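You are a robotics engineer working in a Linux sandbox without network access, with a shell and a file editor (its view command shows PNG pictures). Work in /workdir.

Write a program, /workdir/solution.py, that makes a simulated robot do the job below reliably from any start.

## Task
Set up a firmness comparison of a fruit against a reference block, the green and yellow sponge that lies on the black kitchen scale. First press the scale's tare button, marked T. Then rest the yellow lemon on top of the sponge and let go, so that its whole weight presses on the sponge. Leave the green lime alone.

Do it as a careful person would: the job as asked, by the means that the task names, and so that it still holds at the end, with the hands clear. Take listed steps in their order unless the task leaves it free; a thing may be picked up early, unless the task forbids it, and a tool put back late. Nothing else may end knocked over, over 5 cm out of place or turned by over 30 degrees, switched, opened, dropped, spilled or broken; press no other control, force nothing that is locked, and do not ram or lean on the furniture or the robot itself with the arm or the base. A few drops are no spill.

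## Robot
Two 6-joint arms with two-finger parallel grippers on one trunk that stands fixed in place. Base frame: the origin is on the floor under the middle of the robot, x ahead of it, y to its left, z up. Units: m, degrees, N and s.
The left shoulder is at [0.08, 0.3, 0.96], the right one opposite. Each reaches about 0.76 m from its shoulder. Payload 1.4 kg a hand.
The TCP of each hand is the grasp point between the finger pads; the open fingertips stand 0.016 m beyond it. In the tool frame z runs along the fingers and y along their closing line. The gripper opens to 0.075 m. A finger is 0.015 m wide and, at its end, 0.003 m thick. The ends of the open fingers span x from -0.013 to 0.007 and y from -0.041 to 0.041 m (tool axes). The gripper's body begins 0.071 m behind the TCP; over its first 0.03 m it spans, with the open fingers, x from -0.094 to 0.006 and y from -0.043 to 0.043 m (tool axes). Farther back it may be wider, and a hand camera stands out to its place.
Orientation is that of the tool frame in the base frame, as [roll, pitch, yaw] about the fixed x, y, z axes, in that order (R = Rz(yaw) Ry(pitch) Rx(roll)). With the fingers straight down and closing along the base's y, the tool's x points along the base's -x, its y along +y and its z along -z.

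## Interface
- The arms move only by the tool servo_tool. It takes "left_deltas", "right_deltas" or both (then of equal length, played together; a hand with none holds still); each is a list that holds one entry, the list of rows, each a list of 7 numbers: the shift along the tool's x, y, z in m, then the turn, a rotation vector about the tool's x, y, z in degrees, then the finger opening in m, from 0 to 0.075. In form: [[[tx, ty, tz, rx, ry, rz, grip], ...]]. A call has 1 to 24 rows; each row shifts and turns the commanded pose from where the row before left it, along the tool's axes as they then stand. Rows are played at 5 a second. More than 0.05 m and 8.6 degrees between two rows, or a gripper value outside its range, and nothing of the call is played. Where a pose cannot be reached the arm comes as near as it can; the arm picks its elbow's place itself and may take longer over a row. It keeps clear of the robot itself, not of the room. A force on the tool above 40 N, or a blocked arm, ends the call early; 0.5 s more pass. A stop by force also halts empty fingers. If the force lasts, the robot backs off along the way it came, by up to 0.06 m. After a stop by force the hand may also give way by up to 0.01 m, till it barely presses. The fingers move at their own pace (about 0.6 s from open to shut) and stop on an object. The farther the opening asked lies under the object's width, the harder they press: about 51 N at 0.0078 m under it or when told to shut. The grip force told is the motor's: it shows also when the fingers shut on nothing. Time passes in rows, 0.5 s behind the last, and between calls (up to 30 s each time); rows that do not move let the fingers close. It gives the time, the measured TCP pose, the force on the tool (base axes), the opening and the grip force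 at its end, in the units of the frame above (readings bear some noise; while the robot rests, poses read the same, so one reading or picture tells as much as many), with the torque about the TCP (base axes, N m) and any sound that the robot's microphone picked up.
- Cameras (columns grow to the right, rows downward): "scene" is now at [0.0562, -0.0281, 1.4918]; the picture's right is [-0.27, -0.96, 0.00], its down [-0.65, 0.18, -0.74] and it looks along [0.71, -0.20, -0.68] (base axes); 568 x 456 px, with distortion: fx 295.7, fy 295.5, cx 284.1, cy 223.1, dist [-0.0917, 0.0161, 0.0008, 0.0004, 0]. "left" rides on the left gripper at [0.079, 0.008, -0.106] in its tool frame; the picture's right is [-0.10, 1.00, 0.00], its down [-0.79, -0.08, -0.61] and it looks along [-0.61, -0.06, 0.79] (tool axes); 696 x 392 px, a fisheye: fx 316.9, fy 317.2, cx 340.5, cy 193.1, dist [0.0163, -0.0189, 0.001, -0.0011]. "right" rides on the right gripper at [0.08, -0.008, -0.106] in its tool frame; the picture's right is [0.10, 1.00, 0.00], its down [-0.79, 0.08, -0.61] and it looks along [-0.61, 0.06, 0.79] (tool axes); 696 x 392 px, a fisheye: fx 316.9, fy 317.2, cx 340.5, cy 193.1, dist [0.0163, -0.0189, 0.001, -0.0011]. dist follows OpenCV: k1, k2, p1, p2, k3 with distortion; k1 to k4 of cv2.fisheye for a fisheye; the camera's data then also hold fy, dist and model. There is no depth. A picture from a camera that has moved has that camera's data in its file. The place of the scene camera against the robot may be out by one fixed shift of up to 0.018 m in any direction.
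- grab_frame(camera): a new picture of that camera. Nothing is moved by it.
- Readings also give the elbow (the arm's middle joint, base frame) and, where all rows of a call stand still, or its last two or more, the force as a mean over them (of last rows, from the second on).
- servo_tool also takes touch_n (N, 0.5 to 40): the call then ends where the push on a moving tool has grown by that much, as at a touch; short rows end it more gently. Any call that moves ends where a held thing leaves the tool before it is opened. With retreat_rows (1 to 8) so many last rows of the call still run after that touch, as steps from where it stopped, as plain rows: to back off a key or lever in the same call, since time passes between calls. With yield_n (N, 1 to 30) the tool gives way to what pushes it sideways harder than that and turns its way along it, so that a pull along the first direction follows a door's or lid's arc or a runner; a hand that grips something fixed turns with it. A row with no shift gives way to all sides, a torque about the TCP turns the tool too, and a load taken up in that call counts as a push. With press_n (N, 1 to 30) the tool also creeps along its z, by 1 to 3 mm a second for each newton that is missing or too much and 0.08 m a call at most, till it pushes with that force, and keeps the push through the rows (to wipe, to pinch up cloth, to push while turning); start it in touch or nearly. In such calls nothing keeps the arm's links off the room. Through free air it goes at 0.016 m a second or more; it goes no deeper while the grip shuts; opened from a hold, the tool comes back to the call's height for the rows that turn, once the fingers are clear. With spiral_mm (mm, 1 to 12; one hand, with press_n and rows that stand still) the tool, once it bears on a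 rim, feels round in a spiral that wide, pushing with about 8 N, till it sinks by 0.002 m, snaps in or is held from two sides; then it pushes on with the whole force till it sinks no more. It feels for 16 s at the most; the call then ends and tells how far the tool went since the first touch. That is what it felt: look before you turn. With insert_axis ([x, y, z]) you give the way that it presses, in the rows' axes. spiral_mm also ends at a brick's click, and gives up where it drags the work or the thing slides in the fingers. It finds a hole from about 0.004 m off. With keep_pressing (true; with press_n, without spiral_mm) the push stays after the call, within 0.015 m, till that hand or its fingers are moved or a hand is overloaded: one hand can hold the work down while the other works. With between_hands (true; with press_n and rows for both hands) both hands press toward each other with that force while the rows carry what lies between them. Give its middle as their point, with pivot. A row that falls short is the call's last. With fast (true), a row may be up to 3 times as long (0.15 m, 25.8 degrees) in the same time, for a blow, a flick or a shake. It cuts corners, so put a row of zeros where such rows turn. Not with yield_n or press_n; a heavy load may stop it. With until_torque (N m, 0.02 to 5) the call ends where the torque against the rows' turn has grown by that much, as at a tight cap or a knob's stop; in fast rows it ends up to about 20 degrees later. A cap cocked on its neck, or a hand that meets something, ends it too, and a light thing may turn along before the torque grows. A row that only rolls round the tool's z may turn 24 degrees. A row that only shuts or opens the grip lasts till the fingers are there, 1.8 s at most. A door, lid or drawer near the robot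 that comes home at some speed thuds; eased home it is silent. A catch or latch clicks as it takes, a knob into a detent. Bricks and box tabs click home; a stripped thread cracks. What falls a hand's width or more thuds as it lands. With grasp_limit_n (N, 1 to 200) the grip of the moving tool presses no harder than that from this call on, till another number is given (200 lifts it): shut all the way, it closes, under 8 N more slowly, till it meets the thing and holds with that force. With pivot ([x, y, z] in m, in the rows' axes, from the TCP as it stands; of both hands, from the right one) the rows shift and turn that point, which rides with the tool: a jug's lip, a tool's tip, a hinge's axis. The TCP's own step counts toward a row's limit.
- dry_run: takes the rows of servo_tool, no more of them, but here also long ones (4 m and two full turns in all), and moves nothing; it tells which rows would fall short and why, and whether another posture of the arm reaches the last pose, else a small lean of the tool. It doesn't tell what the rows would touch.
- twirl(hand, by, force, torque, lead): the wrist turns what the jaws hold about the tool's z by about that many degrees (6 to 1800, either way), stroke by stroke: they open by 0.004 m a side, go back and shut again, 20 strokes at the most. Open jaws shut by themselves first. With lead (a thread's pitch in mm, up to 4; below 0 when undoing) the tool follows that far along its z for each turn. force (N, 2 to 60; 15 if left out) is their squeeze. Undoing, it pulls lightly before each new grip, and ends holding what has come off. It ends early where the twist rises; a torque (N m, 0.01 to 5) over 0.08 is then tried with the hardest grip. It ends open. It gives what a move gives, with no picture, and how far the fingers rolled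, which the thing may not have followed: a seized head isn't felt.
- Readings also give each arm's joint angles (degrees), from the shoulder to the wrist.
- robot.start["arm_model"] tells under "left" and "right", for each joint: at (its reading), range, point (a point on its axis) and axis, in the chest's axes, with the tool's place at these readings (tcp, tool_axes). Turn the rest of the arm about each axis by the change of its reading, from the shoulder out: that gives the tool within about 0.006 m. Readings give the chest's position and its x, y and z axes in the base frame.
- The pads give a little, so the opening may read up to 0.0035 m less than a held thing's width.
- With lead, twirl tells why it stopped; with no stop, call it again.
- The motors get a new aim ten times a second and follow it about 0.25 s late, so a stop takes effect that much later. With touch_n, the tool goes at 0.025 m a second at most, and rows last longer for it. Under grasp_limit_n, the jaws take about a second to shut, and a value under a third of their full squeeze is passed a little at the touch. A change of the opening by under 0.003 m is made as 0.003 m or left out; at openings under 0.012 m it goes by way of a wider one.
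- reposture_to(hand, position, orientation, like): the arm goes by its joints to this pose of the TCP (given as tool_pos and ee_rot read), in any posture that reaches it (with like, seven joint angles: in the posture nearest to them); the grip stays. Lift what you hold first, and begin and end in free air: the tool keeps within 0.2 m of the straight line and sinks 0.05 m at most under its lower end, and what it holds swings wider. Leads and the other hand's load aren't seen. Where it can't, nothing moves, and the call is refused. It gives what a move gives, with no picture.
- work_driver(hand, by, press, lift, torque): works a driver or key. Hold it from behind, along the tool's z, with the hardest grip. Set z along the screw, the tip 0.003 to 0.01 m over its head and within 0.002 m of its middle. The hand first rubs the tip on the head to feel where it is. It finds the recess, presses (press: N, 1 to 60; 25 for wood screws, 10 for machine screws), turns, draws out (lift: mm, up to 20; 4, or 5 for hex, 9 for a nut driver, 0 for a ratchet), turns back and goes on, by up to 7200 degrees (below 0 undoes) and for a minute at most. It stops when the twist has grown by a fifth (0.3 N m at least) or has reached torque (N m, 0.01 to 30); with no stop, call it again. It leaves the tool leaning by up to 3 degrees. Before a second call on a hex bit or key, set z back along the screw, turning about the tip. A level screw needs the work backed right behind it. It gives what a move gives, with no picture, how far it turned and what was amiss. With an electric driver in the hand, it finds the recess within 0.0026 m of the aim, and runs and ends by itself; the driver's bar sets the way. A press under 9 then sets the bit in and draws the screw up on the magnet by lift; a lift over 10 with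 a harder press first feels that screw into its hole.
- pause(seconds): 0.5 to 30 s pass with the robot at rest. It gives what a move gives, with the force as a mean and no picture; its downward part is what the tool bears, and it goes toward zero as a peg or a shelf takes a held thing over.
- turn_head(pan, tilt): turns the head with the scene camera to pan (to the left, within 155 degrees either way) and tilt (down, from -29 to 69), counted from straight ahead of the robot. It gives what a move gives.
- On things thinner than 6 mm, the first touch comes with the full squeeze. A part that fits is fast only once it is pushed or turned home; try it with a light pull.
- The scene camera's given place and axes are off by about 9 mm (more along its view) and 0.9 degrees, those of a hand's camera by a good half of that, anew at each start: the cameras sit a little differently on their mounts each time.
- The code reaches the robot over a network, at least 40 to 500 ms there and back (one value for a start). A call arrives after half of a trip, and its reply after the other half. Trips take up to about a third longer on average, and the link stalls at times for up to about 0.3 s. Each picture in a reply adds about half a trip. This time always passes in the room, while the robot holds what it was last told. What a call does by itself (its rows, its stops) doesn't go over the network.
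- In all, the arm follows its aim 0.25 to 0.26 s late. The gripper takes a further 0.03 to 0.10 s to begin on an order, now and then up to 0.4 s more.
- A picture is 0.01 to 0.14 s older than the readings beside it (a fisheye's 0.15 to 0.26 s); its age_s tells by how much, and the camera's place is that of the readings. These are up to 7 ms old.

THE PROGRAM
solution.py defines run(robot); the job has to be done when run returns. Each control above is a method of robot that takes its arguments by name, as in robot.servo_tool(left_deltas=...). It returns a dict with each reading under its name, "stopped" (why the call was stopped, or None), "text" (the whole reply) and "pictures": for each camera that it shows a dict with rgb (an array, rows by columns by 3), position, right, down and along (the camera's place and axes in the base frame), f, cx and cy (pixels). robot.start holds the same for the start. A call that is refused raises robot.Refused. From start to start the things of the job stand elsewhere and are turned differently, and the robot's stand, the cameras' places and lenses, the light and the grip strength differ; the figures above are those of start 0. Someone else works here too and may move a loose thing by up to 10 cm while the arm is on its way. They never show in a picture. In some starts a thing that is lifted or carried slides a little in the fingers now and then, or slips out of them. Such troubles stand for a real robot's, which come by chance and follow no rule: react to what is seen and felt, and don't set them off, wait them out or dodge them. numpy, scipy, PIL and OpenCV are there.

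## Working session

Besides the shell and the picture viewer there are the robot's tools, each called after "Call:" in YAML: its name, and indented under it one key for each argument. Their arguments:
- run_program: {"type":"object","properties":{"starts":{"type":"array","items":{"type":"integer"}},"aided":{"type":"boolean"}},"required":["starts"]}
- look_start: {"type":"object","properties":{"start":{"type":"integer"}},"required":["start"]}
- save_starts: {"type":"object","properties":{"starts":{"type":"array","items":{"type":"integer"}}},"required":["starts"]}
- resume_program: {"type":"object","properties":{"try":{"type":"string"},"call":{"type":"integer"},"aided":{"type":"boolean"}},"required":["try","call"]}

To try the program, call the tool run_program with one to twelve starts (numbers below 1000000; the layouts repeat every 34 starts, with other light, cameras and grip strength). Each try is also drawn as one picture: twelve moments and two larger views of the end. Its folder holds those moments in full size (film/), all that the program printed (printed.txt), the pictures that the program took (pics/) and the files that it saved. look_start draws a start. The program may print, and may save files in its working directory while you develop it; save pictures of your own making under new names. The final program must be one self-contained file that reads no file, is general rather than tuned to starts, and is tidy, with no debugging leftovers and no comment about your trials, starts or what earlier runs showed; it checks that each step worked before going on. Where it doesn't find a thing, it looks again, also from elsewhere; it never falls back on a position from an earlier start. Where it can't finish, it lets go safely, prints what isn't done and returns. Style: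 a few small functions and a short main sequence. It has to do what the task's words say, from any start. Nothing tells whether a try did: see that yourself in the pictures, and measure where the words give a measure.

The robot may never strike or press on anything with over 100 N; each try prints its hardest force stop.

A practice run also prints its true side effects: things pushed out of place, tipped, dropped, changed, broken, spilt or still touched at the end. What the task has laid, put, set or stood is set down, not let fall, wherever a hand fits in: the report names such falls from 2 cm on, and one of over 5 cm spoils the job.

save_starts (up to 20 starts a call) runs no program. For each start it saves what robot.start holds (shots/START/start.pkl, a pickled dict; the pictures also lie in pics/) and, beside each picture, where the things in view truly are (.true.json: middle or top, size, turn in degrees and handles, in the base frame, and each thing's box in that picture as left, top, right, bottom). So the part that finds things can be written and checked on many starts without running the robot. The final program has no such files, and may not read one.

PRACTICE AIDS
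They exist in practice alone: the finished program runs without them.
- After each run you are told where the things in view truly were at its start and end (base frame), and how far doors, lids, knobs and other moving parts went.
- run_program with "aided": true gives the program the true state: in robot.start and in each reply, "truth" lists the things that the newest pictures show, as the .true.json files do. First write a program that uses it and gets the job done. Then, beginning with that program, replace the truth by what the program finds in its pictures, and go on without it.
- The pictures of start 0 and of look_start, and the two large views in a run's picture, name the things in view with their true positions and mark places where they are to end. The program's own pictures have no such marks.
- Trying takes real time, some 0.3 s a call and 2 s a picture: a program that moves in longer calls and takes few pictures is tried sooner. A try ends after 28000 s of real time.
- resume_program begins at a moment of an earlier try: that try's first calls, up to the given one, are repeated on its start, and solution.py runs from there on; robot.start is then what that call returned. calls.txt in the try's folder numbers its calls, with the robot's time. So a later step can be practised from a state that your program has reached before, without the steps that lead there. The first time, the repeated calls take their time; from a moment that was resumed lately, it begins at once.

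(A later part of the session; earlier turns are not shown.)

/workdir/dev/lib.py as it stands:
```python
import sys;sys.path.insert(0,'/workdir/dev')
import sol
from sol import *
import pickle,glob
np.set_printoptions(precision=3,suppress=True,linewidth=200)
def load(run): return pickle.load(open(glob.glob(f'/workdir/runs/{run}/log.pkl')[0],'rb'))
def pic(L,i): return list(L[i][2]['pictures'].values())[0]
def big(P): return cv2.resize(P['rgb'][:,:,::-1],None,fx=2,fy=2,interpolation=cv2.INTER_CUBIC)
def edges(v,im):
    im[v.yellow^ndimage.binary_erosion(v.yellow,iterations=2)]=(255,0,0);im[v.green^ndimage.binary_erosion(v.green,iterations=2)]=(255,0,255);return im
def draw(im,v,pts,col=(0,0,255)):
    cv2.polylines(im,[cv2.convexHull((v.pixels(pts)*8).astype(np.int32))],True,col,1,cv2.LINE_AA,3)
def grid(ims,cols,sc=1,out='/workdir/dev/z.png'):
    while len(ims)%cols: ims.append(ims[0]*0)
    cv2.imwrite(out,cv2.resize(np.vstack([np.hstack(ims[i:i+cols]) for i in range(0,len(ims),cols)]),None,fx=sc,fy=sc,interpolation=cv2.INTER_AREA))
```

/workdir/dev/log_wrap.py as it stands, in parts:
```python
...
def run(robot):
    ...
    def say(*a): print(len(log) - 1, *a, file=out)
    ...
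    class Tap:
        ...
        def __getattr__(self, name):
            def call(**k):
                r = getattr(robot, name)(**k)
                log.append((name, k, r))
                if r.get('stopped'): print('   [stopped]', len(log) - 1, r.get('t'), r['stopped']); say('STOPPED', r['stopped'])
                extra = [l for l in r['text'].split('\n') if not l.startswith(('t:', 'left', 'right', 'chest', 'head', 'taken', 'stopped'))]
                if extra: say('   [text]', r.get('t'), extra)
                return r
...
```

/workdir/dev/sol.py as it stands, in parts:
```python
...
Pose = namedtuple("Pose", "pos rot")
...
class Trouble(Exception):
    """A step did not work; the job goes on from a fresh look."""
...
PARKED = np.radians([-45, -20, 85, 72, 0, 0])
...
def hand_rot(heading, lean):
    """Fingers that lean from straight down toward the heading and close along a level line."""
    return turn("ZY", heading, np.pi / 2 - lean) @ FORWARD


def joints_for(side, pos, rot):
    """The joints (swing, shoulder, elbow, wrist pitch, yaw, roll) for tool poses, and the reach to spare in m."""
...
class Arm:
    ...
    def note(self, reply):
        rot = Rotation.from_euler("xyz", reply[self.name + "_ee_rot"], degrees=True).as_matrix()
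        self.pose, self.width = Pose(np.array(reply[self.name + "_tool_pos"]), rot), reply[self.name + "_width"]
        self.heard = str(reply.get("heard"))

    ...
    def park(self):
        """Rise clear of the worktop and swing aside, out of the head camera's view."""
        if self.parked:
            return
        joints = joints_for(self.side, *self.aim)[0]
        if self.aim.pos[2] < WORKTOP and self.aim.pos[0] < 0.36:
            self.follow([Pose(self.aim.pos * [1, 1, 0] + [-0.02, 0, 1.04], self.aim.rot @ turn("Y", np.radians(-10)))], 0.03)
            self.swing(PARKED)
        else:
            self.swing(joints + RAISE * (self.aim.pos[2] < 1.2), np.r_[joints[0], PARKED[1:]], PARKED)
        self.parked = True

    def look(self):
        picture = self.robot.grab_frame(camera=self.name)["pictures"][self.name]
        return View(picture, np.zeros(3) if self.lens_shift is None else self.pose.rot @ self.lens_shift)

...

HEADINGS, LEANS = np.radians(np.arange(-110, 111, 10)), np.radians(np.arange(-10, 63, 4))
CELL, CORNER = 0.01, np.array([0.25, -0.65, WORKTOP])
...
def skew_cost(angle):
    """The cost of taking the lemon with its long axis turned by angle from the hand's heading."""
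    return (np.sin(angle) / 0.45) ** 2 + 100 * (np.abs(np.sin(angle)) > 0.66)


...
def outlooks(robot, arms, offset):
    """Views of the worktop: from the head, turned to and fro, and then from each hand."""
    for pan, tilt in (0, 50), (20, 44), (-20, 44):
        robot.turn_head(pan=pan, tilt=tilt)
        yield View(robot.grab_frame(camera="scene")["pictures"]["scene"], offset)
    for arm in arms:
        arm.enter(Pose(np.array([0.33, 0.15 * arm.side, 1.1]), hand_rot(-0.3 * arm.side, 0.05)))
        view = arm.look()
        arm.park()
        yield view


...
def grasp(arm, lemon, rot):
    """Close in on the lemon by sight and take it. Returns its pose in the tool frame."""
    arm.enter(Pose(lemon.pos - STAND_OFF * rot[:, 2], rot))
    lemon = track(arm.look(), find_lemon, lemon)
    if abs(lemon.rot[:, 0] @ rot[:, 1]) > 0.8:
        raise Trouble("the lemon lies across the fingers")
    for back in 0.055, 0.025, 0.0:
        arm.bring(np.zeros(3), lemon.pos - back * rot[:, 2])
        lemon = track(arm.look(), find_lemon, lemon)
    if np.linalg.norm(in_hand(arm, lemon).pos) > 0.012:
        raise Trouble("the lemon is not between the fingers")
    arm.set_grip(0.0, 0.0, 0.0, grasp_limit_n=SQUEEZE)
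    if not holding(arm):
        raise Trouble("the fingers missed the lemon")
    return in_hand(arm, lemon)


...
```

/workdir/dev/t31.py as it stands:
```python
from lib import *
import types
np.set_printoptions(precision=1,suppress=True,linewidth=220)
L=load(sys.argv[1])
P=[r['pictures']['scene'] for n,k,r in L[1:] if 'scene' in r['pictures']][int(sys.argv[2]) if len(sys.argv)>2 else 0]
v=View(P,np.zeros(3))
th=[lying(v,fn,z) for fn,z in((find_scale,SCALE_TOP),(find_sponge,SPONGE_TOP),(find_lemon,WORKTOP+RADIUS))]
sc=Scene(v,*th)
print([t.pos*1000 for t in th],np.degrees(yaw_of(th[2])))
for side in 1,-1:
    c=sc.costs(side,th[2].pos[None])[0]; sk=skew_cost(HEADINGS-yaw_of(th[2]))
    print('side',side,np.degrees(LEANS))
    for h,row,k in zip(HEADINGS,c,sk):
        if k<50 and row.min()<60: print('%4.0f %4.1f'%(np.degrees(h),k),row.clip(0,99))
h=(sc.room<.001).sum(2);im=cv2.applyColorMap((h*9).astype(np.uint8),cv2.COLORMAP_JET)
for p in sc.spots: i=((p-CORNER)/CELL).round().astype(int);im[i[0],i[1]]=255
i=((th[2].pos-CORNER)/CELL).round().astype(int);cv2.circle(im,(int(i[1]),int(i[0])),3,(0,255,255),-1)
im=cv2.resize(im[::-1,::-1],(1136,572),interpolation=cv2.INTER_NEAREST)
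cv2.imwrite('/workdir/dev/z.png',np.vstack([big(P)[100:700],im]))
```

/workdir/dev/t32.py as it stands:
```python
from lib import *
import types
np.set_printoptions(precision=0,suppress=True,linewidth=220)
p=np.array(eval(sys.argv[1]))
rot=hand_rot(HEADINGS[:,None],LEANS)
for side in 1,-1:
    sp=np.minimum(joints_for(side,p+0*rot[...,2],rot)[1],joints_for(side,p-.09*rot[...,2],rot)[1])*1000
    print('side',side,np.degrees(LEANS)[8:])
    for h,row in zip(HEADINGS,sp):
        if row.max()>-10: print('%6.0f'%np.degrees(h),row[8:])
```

```bash
cd /workdir/dev && python3 - <<'E'
s=open('sol.py').read()
def rep(a,b):
    global s
    assert s.count(a)==1,(s.count(a),a)
    s=s.replace(a,b)
rep("return (np.sin(angle) / 0.45) ** 2 + 100 * (np.abs(np.sin(angle)) > 0.66)","return (np.sin(angle) / 0.5) ** 2 + (np.sin(angle) / 0.65) ** 8 + 100 * (np.abs(np.sin(angle)) > 0.84)")
rep("np.arange(-110, 111, 10)","np.arange(-110, 111, 5)")
rep("> 0.8:\n        raise Trouble(\"the lemon lies across","> 0.88:\n        raise Trouble(\"the lemon lies across")
open('sol.py','w').write(s)
E
python3 t31.py 011_start3; python3 t32.py '[.564,-.087,.9386]'; cd ..; python3 dev/t14.py 'runs/011*/log.pkl'; cd dev;  python3 t31.py 011_start3 >/dev/null
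```

```text
[array([535.7, 118.8, 927. ]), array([636.3, 118.6, 959.4]), array([567.2, -74.8, 938.3])] 67.48303241544077
side 1 [-10.  -6.  -2.   2.   6.  10.  14.  18.  22.  26.  30.  34.  38.  42.  46.  50.  54.  58.  62.]
 -75  2.1 [99.  99.  99.  99.  99.  99.  99.  99.  99.  99.  99.  99.  99.  99.  99.  99.  47.3 80.7 80.4]
 -70  3.2 [99.  99.  99.  99.  99.  99.  99.  99.  99.  99.  99.  99.  99.  99.  99.  99.  44.5 80.  80.4]
 -65  4.9 [99.  99.  99.  99.  99.  99.  99.  99.  99.  99.  99.  99.  99.  99.  99.  13.8 30.9 50.6 63.4]
 -60  7.5 [99.  99.  99.  99.  99.  99.  99.  99.  99.  99.  99.  99.  99.  99.  99.   5.8 10.2 18.6 45.4]
side -1 [-10.  -6.  -2.   2.   6.  10.  14.  18.  22.  26.  30.  34.  38.  42.  46.  50.  54.  58.  62.]
  15  7.4 [99.  99.  99.  99.  99.  99.  99.  99.  99.  99.   3.1  1.2  1.5  2.   2.5  2.8  3.2 14.3 45.8]
  20  4.9 [99.  99.  99.  99.  99.  99.  99.  99.  99.  99.   4.1  3.2  3.9  4.7  5.8  6.9  7.2 15.7 47.2]
  25  3.2 [99.  99.  99.  99.  99.  99.  99.  99.  99.  99.   6.4  6.7  8.4 10.  12.1 14.5 16.3 18.4 49.9]
  30  2.1 [99.  99.  99.  99.  99.  99.  99.  99.  99.  99.  10.3 12.8 16.2 19.4 23.3 27.3 31.7 35.1 55.2]
  35  1.4 [99.  99.  99.  99.  99.  99.  99.  99.  99.  99.  16.2 22.4 28.8 35.2 42.5 48.6 54.7 64.5 69.7]
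  40  0.9 [99.  99.  99.  99.  99.  99.  99.  99.  99.  99.  24.5 36.5 48.4 59.8 73.2 82.  89.5 99.  99. ]
  45  0.6 [99.  99.  99.  99.  99.  99.  99.  99.  99.  99.  99.  58.6 80.1 98.  99.  99.  99.  99.  99. ]
side 1 [22. 26. 30. 34. 38. 42. 46. 50. 54. 58. 62.]
   -90 [-130. -117. -104.  -91.  -78.  -66.  -53.  -40.  -29.  -18.   -7.]
   -85 [-124. -110.  -95.  -81.  -66.  -51.  -40.  -28.  -16.   -4.    7.]
   -80 [-119. -103.  -87.  -71.  -55.  -43.  -30.  -17.   -5.    8.   20.]
   -75 [-115.  -97.  -80.  -62.  -49.  -35.  -21.   -8.    6.   19.   31.]
   -70 [-111.  -92.  -73.  -57.  -43.  -28.  -14.    0.   14.   28.   41.]
   -65 [-107.  -87.  -68.  -53.  -38.  -22.   -7.    7.   22.   36.   50.]
   -60 [-104.  -83.  -65.  -49.  -33.  -18.   -2.   13.   28.   43.   57.]
   -55 [-101.  -80.  -62.  -46.  -30.  -14.    2.   18.   33.   48.   62.]
   -50 [-100.  -78.  -61.  -44.  -27.  -11.    6.   22.   37.   52.   66.]
   -45 [-98. -76. -59. -42. -25.  -9.   8.  24.  40.  55.  69.]
   -40 [-98. -76. -59. -42. -25.  -8.   9.  25.  41.  56.  71.]
   -35 [-98. -76. -59. -42. -25.  -8.   9.  25.  41.  56.  71.]
   -30 [-98. -76. -59. -42. -25.  -9.   8.  24.  40.  55.  69.]
   -25 [-100.  -78.  -61.  -44.  -27.  -11.    6.   22.   37.   52.   66.]
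   -20 [-102.  -80.  -62.  -46.  -30.  -14.    2.   18.   33.   48.   62.]
   -15 [-104.  -83.  -65.  -49.  -33.  -18.   -2.   13.   28.   43.   57.]
   -10 [-107.  -87.  -68.  -53.  -38.  -22.   -7.    7.   22.   36.   50.]
    -5 [-111.  -92.  -73.  -57.  -43.  -28.  -14.    0.   14.   28.   41.]
     0 [-115.  -97.  -80.  -62.  -49.  -35.  -21.   -8.    5.   19.   31.]
     5 [-119. -103.  -87.  -71.  -55.  -43.  -30.  -17.   -5.    8.   20.]
    10 [-124. -110.  -95.  -81.  -66.  -51.  -40.  -28.  -16.   -5.    7.]
    15 [-130. -117. -104.  -91.  -78.  -66.  -53.  -40.  -29.  -18.   -8.]
side -1 [22. 26. 30. 34. 38. 42. 46. 50. 54. 58. 62.]
   -40 [-66. -58. -49. -40. -32. -25. -22. -20. -11.   5.  11.]
   -35 [-60. -50. -39. -29. -19. -13.   1.  11.  20.  30.  39.]
   -30 [-55. -42. -30. -18.  -7.   6.  18.  30.  42.  54.  65.]
   -25 [-49. -35. -21.  -7.   6.  20.  34.  48.  62.  75.  87.]
   -20 [-44. -29. -13.   2.  18.  34.  49.  63.  75.  88. 100.]
   -15 [-40. -23.  -6.  11.  28.  45.  59.  72.  86.  99. 112.]
   -10 [-36. -18.   1.  19.  38.  52.  67.  81.  95. 109. 123.]
    -5 [-32. -13.   7.  26.  43.  58.  73.  88. 103. 117. 131.]
     0 [-29.  -9.  12.  32.  47.  63.  79.  94. 110. 125. 139.]
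     5 [-27.  -6.  16.  35.  51.  67.  83.  99. 115. 130. 145.]
    10 [-25.  -3.  19.  37.  54.  70.  87. 103. 119. 134. 149.]
    15 [-23.  -1.  21.  39.  56.  72.  89. 106. 122. 137. 152.]
    20 [-23.  -1.  22.  39.  57.  73.  90. 107. 123. 139. 154.]
    25 [-23.  -1.  22.  40.  57.  74.  90. 107. 123. 139. 154.]
    30 [-23.  -1.  21.  39.  56.  73.  89. 106. 122. 138. 153.]
    35 [-24.  -3.  19.  37.  54.  71.  87. 104. 120. 135. 150.]
    40 [-26.  -5.  16.  35.  52.  68.  84. 100. 116. 131. 146.]
    45 [-29.  -8.  12.  32.  48.  64.  80.  95. 111. 126. 140.]
    50 [-32. -12.   7.  27.  44.  59.  74.  89. 104. 119. 133.]
    55 [-35. -17.   2.  20.  39.  53.  68.  82.  96. 111. 124.]
    60 [-39. -22.  -5.  13.  30.  46.  60.  74.  87. 101. 114.]
    65 [-44. -28. -12.   4.  20.  36.  51.  64.  77.  90. 102.]
    70 [-48. -34. -20.  -6.   8.  23.  37.  51.  65.  77.  89.]
    75 [-54. -41. -29. -16.  -5.   9.  21.  33.  45.  57.  70.]
    80 [-59. -49. -38. -27. -17. -11.   4.  14.  24.  34.  43.]
    85 [-65. -56. -47. -39. -30. -23. -20. -17.   2.   9.  16.]
start0 press left (-15, 34) 0.3 | lemon [ 0.525 -0.078] -84 left (-65, 46) None (-5, 50) 0.9 61 3.3 0.5
start17 press left (0, 26) 0.0 | lemon [0.579 0.02 ] 129 left (-45, 42) None (0, 42) 0.2 54 3.4 0.4
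start2 press left (-20, 30) 0.3 | lemon [ 0.632 -0.017] -16 left (-20, 54) None (0, 54) 4.0 29 3.0 0.2
start22 press right (0, 30) 0.1 | lemon [ 0.464 -0.243] -142 right (35, 50) None (20, 50) 0.2 38 3.4 0.3
start24 press left (-5, 30) 0.1 | lemon [ 0.486 -0.106] 178 left (-5, 50) None (0, 50) 0.1 43 2.8 0.3
start25 press right (0, 30) 0.1 | lemon [ 0.546 -0.142] -60 right (-40, 46) None (20, 50) 0.8 40 3.3 0.3
start26 press right (5, 30) 0.1 | lemon [ 0.412 -0.21 ] -99 right (65, 50) None (25, 54) 0.9 63 3.4 0.5
start27 press right (20, 34) 0.5 | lemon [ 0.571 -0.257] -143 right (15, 50) None (30, 62) 2.4 48 2.8 0.4
start3 press left (0, 34) 0.2 | lemon [ 0.567 -0.075] 67 right (20, 34) [ 0.52  -0.05   0.939] (0, 34) 11.3 54 3.0 0.5
start32 press right (0, 38) 0.5 | lemon [ 0.611 -0.216] 127 right (-40, 50) None (25, 62) 2.4 44 4.0 0.3
start5 press left (-10, 34) 0.3 | lemon [ 0.626 -0.042] -79 left (-30, 54) None (-5, 54) 9.5 58 2.9 0.5
start7 press right (5, 34) 0.2 | lemon [ 0.594 -0.128] 131 right (-25, 50) None (20, 58) 1.4 65 2.9 0.5
```

View /workdir/dev/z.png

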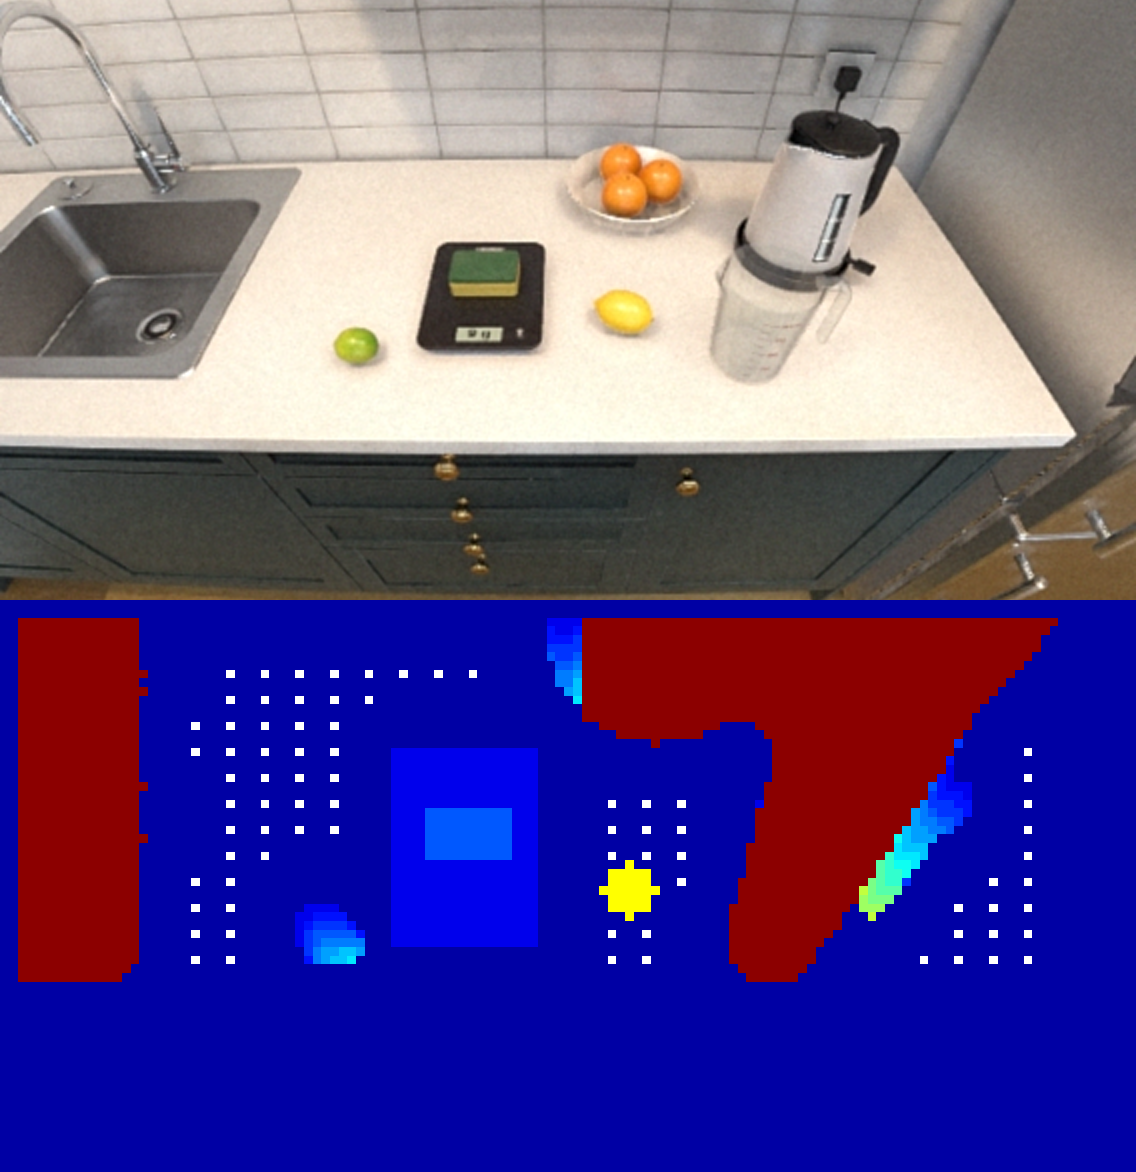

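```bash
cd /workdir && python3 - <<'E'
s=open('dev/sol.py').read()
def rep(a,b):
    global s
    assert s.count(a)==1,(s.count(a),a)
    s=s.replace(a,b)
rep('''np.r_[joints[0], PARKED[1:]], PARKED)
        self.parked = True
''','''np.r_[joints[0], PARKED[1:]], PARKED)
        angles = Rotation.from_matrix(self.aim.rot).as_euler("xyz", degrees=True)
        self.note(self.robot.reposture_to(hand=self.name, position=self.aim.pos.tolist(), orientation=angles.tolist(),
                                          like=np.degrees(np.insert(PARKED * [-self.side, 1, 1, 1, 1, 1], 2, 0)).tolist()))
        self.parked = True
''')
open('dev/sol.py','w').write(s)
E
python3 - <<'E'
import sys;sys.path.insert(0,'/workdir/dev')
from lib import *
L=load('011_start2')
for i in range(0,7):
    r=L[i][2];print(L[i][0],r.get('left_joint angles'),r.get('right_joint angles'))
print(L[1][2].keys())
for side in 1,-1:
  for z in 1.05,1.08,1.1:
   for x in .33,.38,.42:
    for lean in 0.05,.2,.35:
     j,sp=joints_for(side,np.array([x,0.15*side,z]),hand_rot(-0.3*side,lean))
     if side==1: print(x,z,lean,np.degrees(j).round(),round(sp,3))
E
```

```text
start [-0.3, 7.8, 0.0, 118.3, 53.5, 90.2, -0.3] [-0.2, 8.0, 0.0, 118.4, 53.7, 90.4, -0.1]
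servo_tool [0.2, -7.9, 0.0, 98.3, 79.9, 90.3, 0.2] [-0.3, 8.0, 0.0, 118.4, 53.7, 90.4, -0.1]
servo_tool [-45.2, -19.7, 0.0, 85.6, 72.3, 89.8, -0.3] [-0.3, 8.0, 0.0, 118.4, 53.7, 90.4, -0.1]
servo_tool [-45.2, -19.7, 0.0, 85.6, 72.3, 89.9, -0.3] [-0.5, -7.9, 0.0, 98.3, 80.3, 90.3, -0.2]
servo_tool [-45.2, -19.7, 0.0, 85.6, 72.3, 89.9, -0.3] [-44.5, -19.7, 0.0, 85.1, 72.4, 90.5, 0.4]
turn_head [-45.2, -19.7, 0.0, 85.6, 72.3, 89.9, -0.3] [-44.6, -19.7, 0.0, 85.1, 72.4, 90.4, 0.3]
grab_frame None None
dict_keys(['stopped', 'text', 't', 'left_tool_pos', 'left_ee_rot', 'left_contact_force', 'left_torque', 'left_width', 'left_gripper_force', 'left_joint angles', 'left_elbow', 'right_tool_pos', 'right_ee_rot', 'right_contact_force', 'right_torque', 'right_width', 'right_gripper_force', 'right_joint angles', 'right_elbow', "left joints allow a turn about the tool's z of", 'chest position', 'chest axes', 'head pan, tilt', 'truth', 'pictures'])
0.33 1.05 0.05 [ 28.  18.  67.  92.   1. -11.] -0.015
0.33 1.05 0.2 [ 29.   9.  77.  82.   2. -11.] 0.021
0.33 1.05 0.35 [ 30.   1.  87.  72.   4. -12.] 0.056
0.38 1.05 0.05 [24. 31. 48. 98.  0. -7.] -0.036
0.38 1.05 0.2 [25. 20. 63. 85.  2. -8.] 0.01
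0.38 1.05 0.35 [25. 11. 76. 73.  3. -8.] 0.053
0.42 1.05 0.05 [ 22.  50.  14. 113.   0.  -5.] -0.087
0.42 1.05 0.2 [22. 32. 47. 90.  1. -5.] -0.009
0.42 1.05 0.35 [23. 20. 64. 75.  2. -5.] 0.044
0.33 1.08 0.05 [ 28.  21.  55. 101.   1. -11.] -0.045
0.33 1.08 0.2 [ 29.  12.  67.  90.   2. -11.] -0.007
0.33 1.08 0.35 [ 30.   3.  78.  79.   4. -12.] 0.03
0.38 1.08 0.05 [ 24.  40.  24. 113.   0.  -7.] -0.088
0.38 1.08 0.2 [25. 24. 50. 94.  2. -8.] -0.022
0.38 1.08 0.35 [25. 14. 65. 81.  3. -8.] 0.025
0.42 1.08 0.05 [ 22.  48.  14. 115.   0.  -5.] -0.096
0.42 1.08 0.2 [ 22.  43.  17. 108.   1.  -5.] -0.07
0.42 1.08 0.35 [23. 24. 52. 85.  2. -5.] 0.012
0.33 1.1 0.05 [ 28.  25.  44. 108.   1. -11.] -0.07
0.33 1.1 0.2 [ 29.  15.  58.  96.   2. -11.] -0.027
0.33 1.1 0.35 [ 30.   6.  70.  85.   4. -12.] 0.012
0.38 1.1 0.05 [ 24.  44.  14. 120.   0.  -7.] -0.111
0.38 1.1 0.2 [ 25.  29.  37. 103.   2.  -8.] -0.051
0.38 1.1 0.35 [25. 17. 57. 87.  3. -8.] 0.004
0.42 1.1 0.05 [ 22.  46.  14. 117.   0.  -5.] -0.101
0.42 1.1 0.2 [ 22.  44.  14. 111.   1.  -5.] -0.081
0.42 1.1 0.35 [23. 28. 39. 92.  2. -5.] -0.015
```

```bash
cd /workdir && python3 - <<'E'
s=open('dev/sol.py').read()
def rep(a,b):
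    global s
    assert s.count(a)==1,(s.count(a),a)
    s=s.replace(a,b)
rep('''        angles = Rotation.from_matrix(self.aim.rot).as_euler("xyz", degrees=True)
        self.note(self.robot.reposture_to(hand=self.name, position=self.aim.pos.tolist(), orientation=angles.tolist(),
                                          like=np.degrees(np.insert(PARKED * [-self.side, 1, 1, 1, 1, 1], 2, 0)).tolist()))
''','''        angles = Rotation.from_matrix(self.aim.rot).as_euler("xyz", degrees=True).tolist()
        self.note(self.robot.reposture_to(hand=self.name, position=self.aim.pos.tolist(), orientation=angles, like=self.joints))
''')
rep('''        self.heard = str(reply.get("heard"))''','''        self.joints, self.heard = list(reply[self.name + "_joint angles"]), str(reply.get("heard"))''')
rep("Pose(np.array([0.33, 0.15 * arm.side, 1.1]), hand_rot(-0.3 * arm.side, 0.05))","Pose(np.array([0.33, 0.15 * arm.side, 1.07]), hand_rot(-0.3 * arm.side, 0.3))")
open('dev/sol.py','w').write(s)
w=open('dev/log_wrap.py').read()
w=w.replace("                extra = [l","                if name == 'reposture_to': say('   reposture', r['t'], mm(np.array(r[k['hand'] + '_tool_pos']) - k['position']))\n                extra = [l")
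open('dev/log_wrap.py','w').write(w)
E
cat dev/sol.py dev/log_wrap.py > solution.py
```

```text
(no output)
```

Call:
run_program:
  starts: [0,3,5,7,22,26,32,9]
  aided: true

```text
start 0: the program ran to its end; ended at 134 s after 66 calls; force stops 0; side effects: none; picture: runs/012_start0/film.png
truly, at the start (base frame, m): kitchen scale tare button middle [0.531, 0.019, 0.929], slid to -0.0 (shut 0.0, open 0.002); lemon middle [0.546, -0.067, 0.938]; sponge middle [0.635, 0.074, 0.944]; lime middle [0.507, 0.234, 0.933]; measuring jug middle [0.51, -0.315, 0.982], turned -90.0 degrees; top sink run drawer middle [0.624, 0.105, 0.787], slid to 0.0 (shut 0.0, open 0.475); kitchen scale middle [0.617, 0.074, 0.919], turned -90.0 degrees; right sink run cupboard door middle [0.426, -0.445, 0.515], turned to 0.0 degrees (shut 0.0, open 94.0); kettle switch middle [0.649, -0.503, 0.948], turned to 0.0 degrees (shut 0.0, open 14.0); second sink run drawer middle [0.624, 0.105, 0.641], slid to 0.0 (shut 0.0, open 0.475)
truly, at the end (base frame, m): kitchen scale tare button middle [0.531, 0.019, 0.929], slid to -0.0 (shut 0.0, open 0.002); lemon middle [0.632, 0.07, 0.986]; sponge middle [0.635, 0.074, 0.944]; measuring jug middle [0.51, -0.315, 0.982], turned -90.0 degrees; lime middle [0.507, 0.234, 0.933]
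truly, parts that move: kitchen scale tare button slides from 0 (shut) to 2 (open) mm: -0 at the start, -0 to 1 on the way, -0 at the end; top sink run drawer slides from 0 (shut) to 475 (open) mm: 0 at the start, 0 to 0 on the way, 0 at the end; right sink run cupboard door turns from 0 (shut) to 94 (open) degrees: 0 at the start, 0 to 0 on the way, 0 at the end; kettle switch turns from 0 (shut) to 14 (open) degrees: 0 at the start, 0 to 0 on the way, 0 at the end; second sink run drawer slides from 0 (shut) to 475 (open) mm: 0 at the start, 0 to 0 on the way, 0 at the end; kettle lid turns from 0 (shut) to 82 (open) degrees: -0 at the start, -0 to -0 on the way, -0 at the end
Done: the scale is tared and the lemon rests on the sponge.

start 3: the program ran to its end; ended at 190 s after 95 calls; force stops 0; side effects: none; picture: runs/012_start3/film.png
truly, at the start (base frame, m): kitchen scale tare button middle [0.531, 0.054, 0.929], slid to -0.0 (shut 0.0, open 0.002); lemon middle [0.564, -0.088, 0.938]; sponge middle [0.635, 0.109, 0.944]; lime middle [0.507, 0.269, 0.933]; measuring jug middle [0.51, -0.265, 0.982], turned -90.0 degrees; top sink run drawer middle [0.624, 0.155, 0.787], slid to 0.0 (shut 0.0, open 0.475); kitchen scale middle [0.617, 0.109, 0.919], turned -90.0 degrees; kettle switch middle [0.649, -0.453, 0.948], turned to 0.0 degrees (shut 0.0, open 14.0); right sink run cupboard door middle [0.426, -0.395, 0.515], turned to 0.0 degrees (shut 0.0, open 94.0); kettle base middle [0.721, -0.368, 0.921], turned -70.0 degrees; second sink run drawer middle [0.624, 0.155, 0.641], slid to 0.0 (shut 0.0, open 0.475); kettle middle [0.732, -0.398, 1.024], turned -70.0 degrees
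truly, at the end (base frame, m): kitchen scale tare button middle [0.531, 0.054, 0.929], slid to -0.0 (shut 0.0, open 0.002); lemon middle [0.638, 0.114, 0.986]; sponge middle [0.636, 0.109, 0.944]; measuring jug middle [0.51, -0.265, 0.982], turned -90.0 degrees; lime middle [0.507, 0.269, 0.933]
truly, parts that move: kitchen scale tare button slides from 0 (shut) to 2 (open) mm: -0 at the start, -0 to 1.8 on the way, -0 at the end; top sink run drawer slides from 0 (shut) to 475 (open) mm: 0 at the start, 0 to 0 on the way, 0 at the end; kettle switch turns from 0 (shut) to 14 (open) degrees: 0 at the start, 0 to 0 on the way, 0 at the end; right sink run cupboard door turns from 0 (shut) to 94 (open) degrees: 0 at the start, 0 to 0 on the way, 0 at the end; second sink run drawer slides from 0 (shut) to 475 (open) mm: 0 at the start, 0 to 0 on the way, 0 at the end; kettle lid turns from 0 (shut) to 82 (open) degrees: -0 at the start, -0 to -0 on the way, -0 at the end
Done: the scale is tared and the lemon rests on the sponge.

start 5: the program ran to its end; ended at 213 s after 123 calls; force stops 0; side effects: none; picture: runs/012_start5/film.png
truly, at the start (base frame, m): kitchen scale tare button middle [0.531, 0.058, 0.929], slid to -0.0 (shut 0.0, open 0.002); lemon middle [0.607, -0.04, 0.938]; sponge middle [0.635, 0.113, 0.944]; lime middle [0.507, 0.273, 0.933]; measuring jug middle [0.51, -0.265, 0.982], turned -90.0 degrees; top sink run drawer middle [0.624, 0.155, 0.787], slid to 0.0 (shut 0.0, open 0.475); kitchen scale middle [0.617, 0.113, 0.919], turned -90.0 degrees; kettle switch middle [0.649, -0.453, 0.948], turned to 0.0 degrees (shut 0.0, open 14.0); right sink run cupboard door middle [0.426, -0.395, 0.515], turned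 to 0.0 degrees (shut 0.0, open 94.0); kettle base middle [0.721, -0.368, 0.921], turned -70.0 degrees; second sink run drawer middle [0.624, 0.155, 0.641], slid to 0.0 (shut 0.0, open 0.475); kettle middle [0.732, -0.398, 1.024], turned -70.0 degrees
truly, at the end (base frame, m): kitchen scale tare button middle [0.531, 0.058, 0.929], slid to -0.0 (shut 0.0, open 0.002); lemon middle [0.635, 0.109, 0.987]; sponge middle [0.64, 0.112, 0.944]; measuring jug middle [0.51, -0.265, 0.982], turned -90.0 degrees; lime middle [0.507, 0.273, 0.933]; kettle switch middle [0.649, -0.453, 0.948], turned to 0.0 degrees (shut 0.0, open 14.0)
truly, parts that move: kitchen scale tare button slides from 0 (shut) to 2 (open) mm: -0 at the start, -0 to 2 on the way, -0 at the end; top sink run drawer slides from 0 (shut) to 475 (open) mm: 0 at the start, 0 to 0 on the way, 0 at the end; kettle switch turns from 0 (shut) to 14 (open) degrees: 0 at the start, 0 to 0 on the way, 0 at the end; right sink run cupboard door turns from 0 (shut) to 94 (open) degrees: 0 at the start, 0 to 0 on the way, 0 at the end; second sink run drawer slides from 0 (shut) to 475 (open) mm: 0 at the start, 0 to 0 on the way, 0 at the end; kettle lid turns from 0 (shut) to 82 (open) degrees: -0 at the start, -0 to -0 on the way, -0 at the end
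Done: the scale is tared and the lemon rests on the sponge.

start 7: the program ran to its end; ended at 155 s after 72 calls; force stops 0; side effects: none; picture: runs/012_start7/film.png
truly, at the start (base frame, m): kitchen scale tare button middle [0.481, -0.007, 0.929], slid to -0.0 (shut 0.0, open 0.002); lemon middle [0.59, -0.136, 0.938]; sponge middle [0.585, 0.048, 0.944]; lime middle [0.457, 0.208, 0.933]; measuring jug middle [0.46, -0.365, 0.982], turned -90.0 degrees; kettle switch middle [0.599, -0.553, 0.948], turned to 0.0 degrees (shut 0.0, open 14.0); kitchen scale middle [0.567, 0.048, 0.919], turned -90.0 degrees; top sink run drawer middle [0.574, 0.055, 0.787], slid to 0.0 (shut 0.0, open 0.475); kettle lid middle [0.673, -0.471, 1.125], turned to -0.0 degrees (shut 0.0, open 82.0); kettle middle [0.682, -0.498, 1.024], turned -70.0 degrees; kettle base middle [0.671, -0.468, 0.921], turned -70.0 degrees
truly, at the end (base frame, m): kitchen scale tare button middle [0.481, -0.007, 0.929], slid to -0.0 (shut 0.0, open 0.002); lemon middle [0.585, 0.044, 0.987]; sponge middle [0.585, 0.048, 0.944]; measuring jug middle [0.46, -0.365, 0.982], turned -90.0 degrees; kettle switch middle [0.599, -0.553, 0.948], turned to 0.0 degrees (shut 0.0, open 14.0); kettle lid middle [0.673, -0.471, 1.125], turned to -0.0 degrees (shut 0.0, open 82.0); lime middle [0.457, 0.208, 0.933]
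truly, parts that move: kitchen scale tare button slides from 0 (shut) to 2 (open) mm: -0 at the start, -0 to 2 on the way, -0 at the end; kettle switch turns from 0 (shut) to 14 (open) degrees: 0 at the start, 0 to 0 on the way, 0 at the end; top sink run drawer slides from 0 (shut) to 475 (open) mm: 0 at the start, 0 to 0 on the way, 0 at the end; kettle lid turns from 0 (shut) to 82 (open) degrees: -0 at the start, -0 to -0 on the way, -0 at the end; second sink run drawer slides from 0 (shut) to 475 (open) mm: 0 at the start, 0 to 0 on the way, 0 at the end
Looking afresh: the lemon is not where it was.
Done: the scale is tared and the lemon rests on the sponge.

start 22: the program ran to its end; ended at 146 s after 83 calls; force stops 0; side effects: none; picture: runs/012_start22/film.png
truly, at the start (base frame, m): kitchen scale tare button middle [0.443, 0.01, 0.929], slid to -0.0 (shut 0.0, open 0.002); lemon middle [0.466, -0.226, 0.938]; sponge middle [0.547, 0.065, 0.944]; lime middle [0.419, 0.225, 0.933]; measuring jug middle [0.51, -0.415, 0.982], turned -90.0 degrees; kitchen scale middle [0.529, 0.065, 0.919], turned -90.0 degrees; top sink run drawer middle [0.624, 0.005, 0.787], slid to 0.0 (shut 0.0, open 0.475); orange middle [0.723, -0.147, 0.953]
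truly, at the end (base frame, m): kitchen scale tare button middle [0.443, 0.01, 0.929], slid to -0.0 (shut 0.0, open 0.002); lemon middle [0.542, 0.064, 0.987]; sponge middle [0.547, 0.065, 0.944]; measuring jug middle [0.51, -0.415, 0.982], turned -90.0 degrees; lime middle [0.419, 0.225, 0.933]
truly, parts that move: kitchen scale tare button slides from 0 (shut) to 2 (open) mm: -0 at the start, -0 to 1.4 on the way, -0 at the end; top sink run drawer slides from 0 (shut) to 475 (open) mm: 0 at the start, 0 to 0 on the way, 0 at the end; second sink run drawer slides from 0 (shut) to 475 (open) mm: 0 at the start, 0 to 0 on the way, 0 at the end; kettle lid turns from 0 (shut) to 82 (open) degrees: -0 at the start, -0 to -0 on the way, -0 at the end; kettle switch turns from 0 (shut) to 14 (open) degrees: 0 at the start, 0 to 0 on the way, 0 at the end
Looking afresh: the lemon is not between the fingers.
Done: the scale is tared and the lemon rests on the sponge.

start 26: the program ran to its end; ended at 164 s after 97 calls; force stops 0; side effects: none; picture: runs/012_start26/film.png
truly, at the start (base frame, m): kitchen scale tare button middle [0.531, -0.071, 0.929], slid to -0.0 (shut 0.0, open 0.002); lemon middle [0.426, -0.206, 0.938]; sponge middle [0.635, -0.016, 0.944]; measuring jug middle [0.51, -0.415, 0.982], turned -90.0 degrees; lime middle [0.507, 0.144, 0.933]; kitchen scale middle [0.617, -0.016, 0.919], turned -90.0 degrees; top sink run drawer middle [0.624, 0.005, 0.787], slid to 0.0 (shut 0.0, open 0.475)
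truly, at the end (base frame, m): kitchen scale tare button middle [0.531, -0.071, 0.929], slid to -0.0 (shut 0.0, open 0.002); lemon middle [0.631, -0.011, 0.986]; sponge middle [0.635, -0.016, 0.944]; measuring jug middle [0.51, -0.415, 0.982], turned -90.0 degrees
truly, parts that move: kitchen scale tare button slides from 0 (shut) to 2 (open) mm: -0 at the start, -0 to 2 on the way, -0 at the end; top sink run drawer slides from 0 (shut) to 475 (open) mm: 0 at the start, 0 to 0 on the way, 0 at the end; second sink run drawer slides from 0 (shut) to 475 (open) mm: 0 at the start, 0 to 0 on the way, 0 at the end; kettle lid turns from 0 (shut) to 82 (open) degrees: -0 at the start, -0 to -0 on the way, -0 at the end; kettle switch turns from 0 (shut) to 14 (open) degrees: 0 at the start, 0 to 0 on the way, 0 at the end
Looking afresh: the lemon is not where it was.
Looking afresh: the lemon is not between the fingers.
Done: the scale is tared and the lemon rests on the sponge.

start 32: the program ran to its end; ended at 155 s after 87 calls; force stops 0; side effects: none; picture: runs/012_start32/film.png
truly, at the start (base frame, m): kitchen scale tare button middle [0.531, -0.04, 0.929], slid to -0.0 (shut 0.0, open 0.002); lemon middle [0.588, -0.207, 0.938]; sponge middle [0.635, 0.015, 0.944]; measuring jug middle [0.51, -0.365, 0.982], turned -90.0 degrees; lime middle [0.507, 0.175, 0.933]; top sink run drawer middle [0.624, 0.055, 0.787], slid to 0.0 (shut 0.0, open 0.475); kitchen scale middle [0.617, 0.015, 0.919], turned -90.0 degrees; kettle switch middle [0.649, -0.553, 0.948], turned to 0.0 degrees (shut 0.0, open 14.0); right sink run cupboard door middle [0.426, -0.495, 0.515], turned to 0.0 degrees (shut 0.0, open 94.0)
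truly, at the end (base frame, m): kitchen scale tare button middle [0.531, -0.04, 0.929], slid to -0.0 (shut 0.0, open 0.002); lemon middle [0.636, 0.015, 0.986]; sponge middle [0.635, 0.015, 0.944]; measuring jug middle [0.51, -0.365, 0.982], turned -90.0 degrees
truly, parts that move: kitchen scale tare button slides from 0 (shut) to 2 (open) mm: -0 at the start, -0 to 2 on the way, -0 at the end; top sink run drawer slides from 0 (shut) to 475 (open) mm: 0 at the start, 0 to 0 on the way, 0 at the end; kettle switch turns from 0 (shut) to 14 (open) degrees: 0 at the start, 0 to 0 on the way, 0 at the end; right sink run cupboard door turns from 0 (shut) to 94 (open) degrees: 0 at the start, 0 to 0 on the way, 0 at the end; second sink run drawer slides from 0 (shut) to 475 (open) mm: 0 at the start, 0 to 0 on the way, 0 at the end; kettle lid turns from 0 (shut) to 82 (open) degrees: -0 at the start, -0 to -0 on the way, -0 at the end
Looking afresh: the lemon is not between the fingers.
Done: the scale is tared and the lemon rests on the sponge.

start 9: the program ran to its end; ended at 312 s after 131 calls; force stops 0; side effects: none; picture: runs/012_start9/film.png
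truly, at the start (base frame, m): kitchen scale tare button middle [0.481, 0.141, 0.929], slid to -0.0 (shut 0.0, open 0.002); lemon middle [0.554, -0.025, 0.938]; sponge middle [0.585, 0.196, 0.944]; lime middle [0.457, 0.356, 0.933]; measuring jug middle [0.46, -0.365, 0.982], turned -90.0 degrees; kitchen scale middle [0.567, 0.196, 0.919], turned -90.0 degrees; kettle switch middle [0.599, -0.553, 0.948], turned to 0.0 degrees (shut 0.0, open 14.0); top sink run drawer middle [0.574, 0.055, 0.787], slid to 0.0 (shut 0.0, open 0.475); kettle lid middle [0.673, -0.471, 1.125], turned to -0.0 degrees (shut 0.0, open 82.0); kettle middle [0.682, -0.498, 1.024], turned -70.0 degrees
truly, at the end (base frame, m): kitchen scale tare button middle [0.481, 0.141, 0.929], slid to -0.0 (shut 0.0, open 0.002); lemon middle [0.583, 0.196, 0.986]; sponge middle [0.586, 0.196, 0.944]; measuring jug middle [0.46, -0.365, 0.982], turned -90.0 degrees; lime middle [0.457, 0.356, 0.933]; kettle switch middle [0.599, -0.553, 0.948], turned to 0.0 degrees (shut 0.0, open 14.0); kettle lid middle [0.673, -0.471, 1.125], turned to -0.0 degrees (shut 0.0, open 82.0)
truly, parts that move: kitchen scale tare button slides from 0 (shut) to 2 (open) mm: -0 at the start, -0 to 2 on the way, -0 at the end; kettle switch turns from 0 (shut) to 14 (open) degrees: 0 at the start, 0 to 0 on the way, 0 at the end; top sink run drawer slides from 0 (shut) to 475 (open) mm: 0 at the start, 0 to 0 on the way, 0 at the end; kettle lid turns from 0 (shut) to 82 (open) degrees: -0 at the start, -0 to -0 on the way, -0 at the end; second sink run drawer slides from 0 (shut) to 475 (open) mm: 0 at the start, 0 to 0 on the way, 0 at the end; third sink run drawer slides from 0 (shut) to 475 (open) mm: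 0 at the start, 0 to 0 on the way, 0 at the end
Looking afresh: the lemon is not between the fingers.
Looking afresh: the lemon is not between the fingers.
Looking afresh: the lemon is not where it was.
Looking afresh: the lemon is not where it was.
Looking afresh: the lemon is not where it was.
Looking afresh: the lemon is not where it was.
Not done: the scale is tared, but the lemon was not seen resting on the sponge.
```

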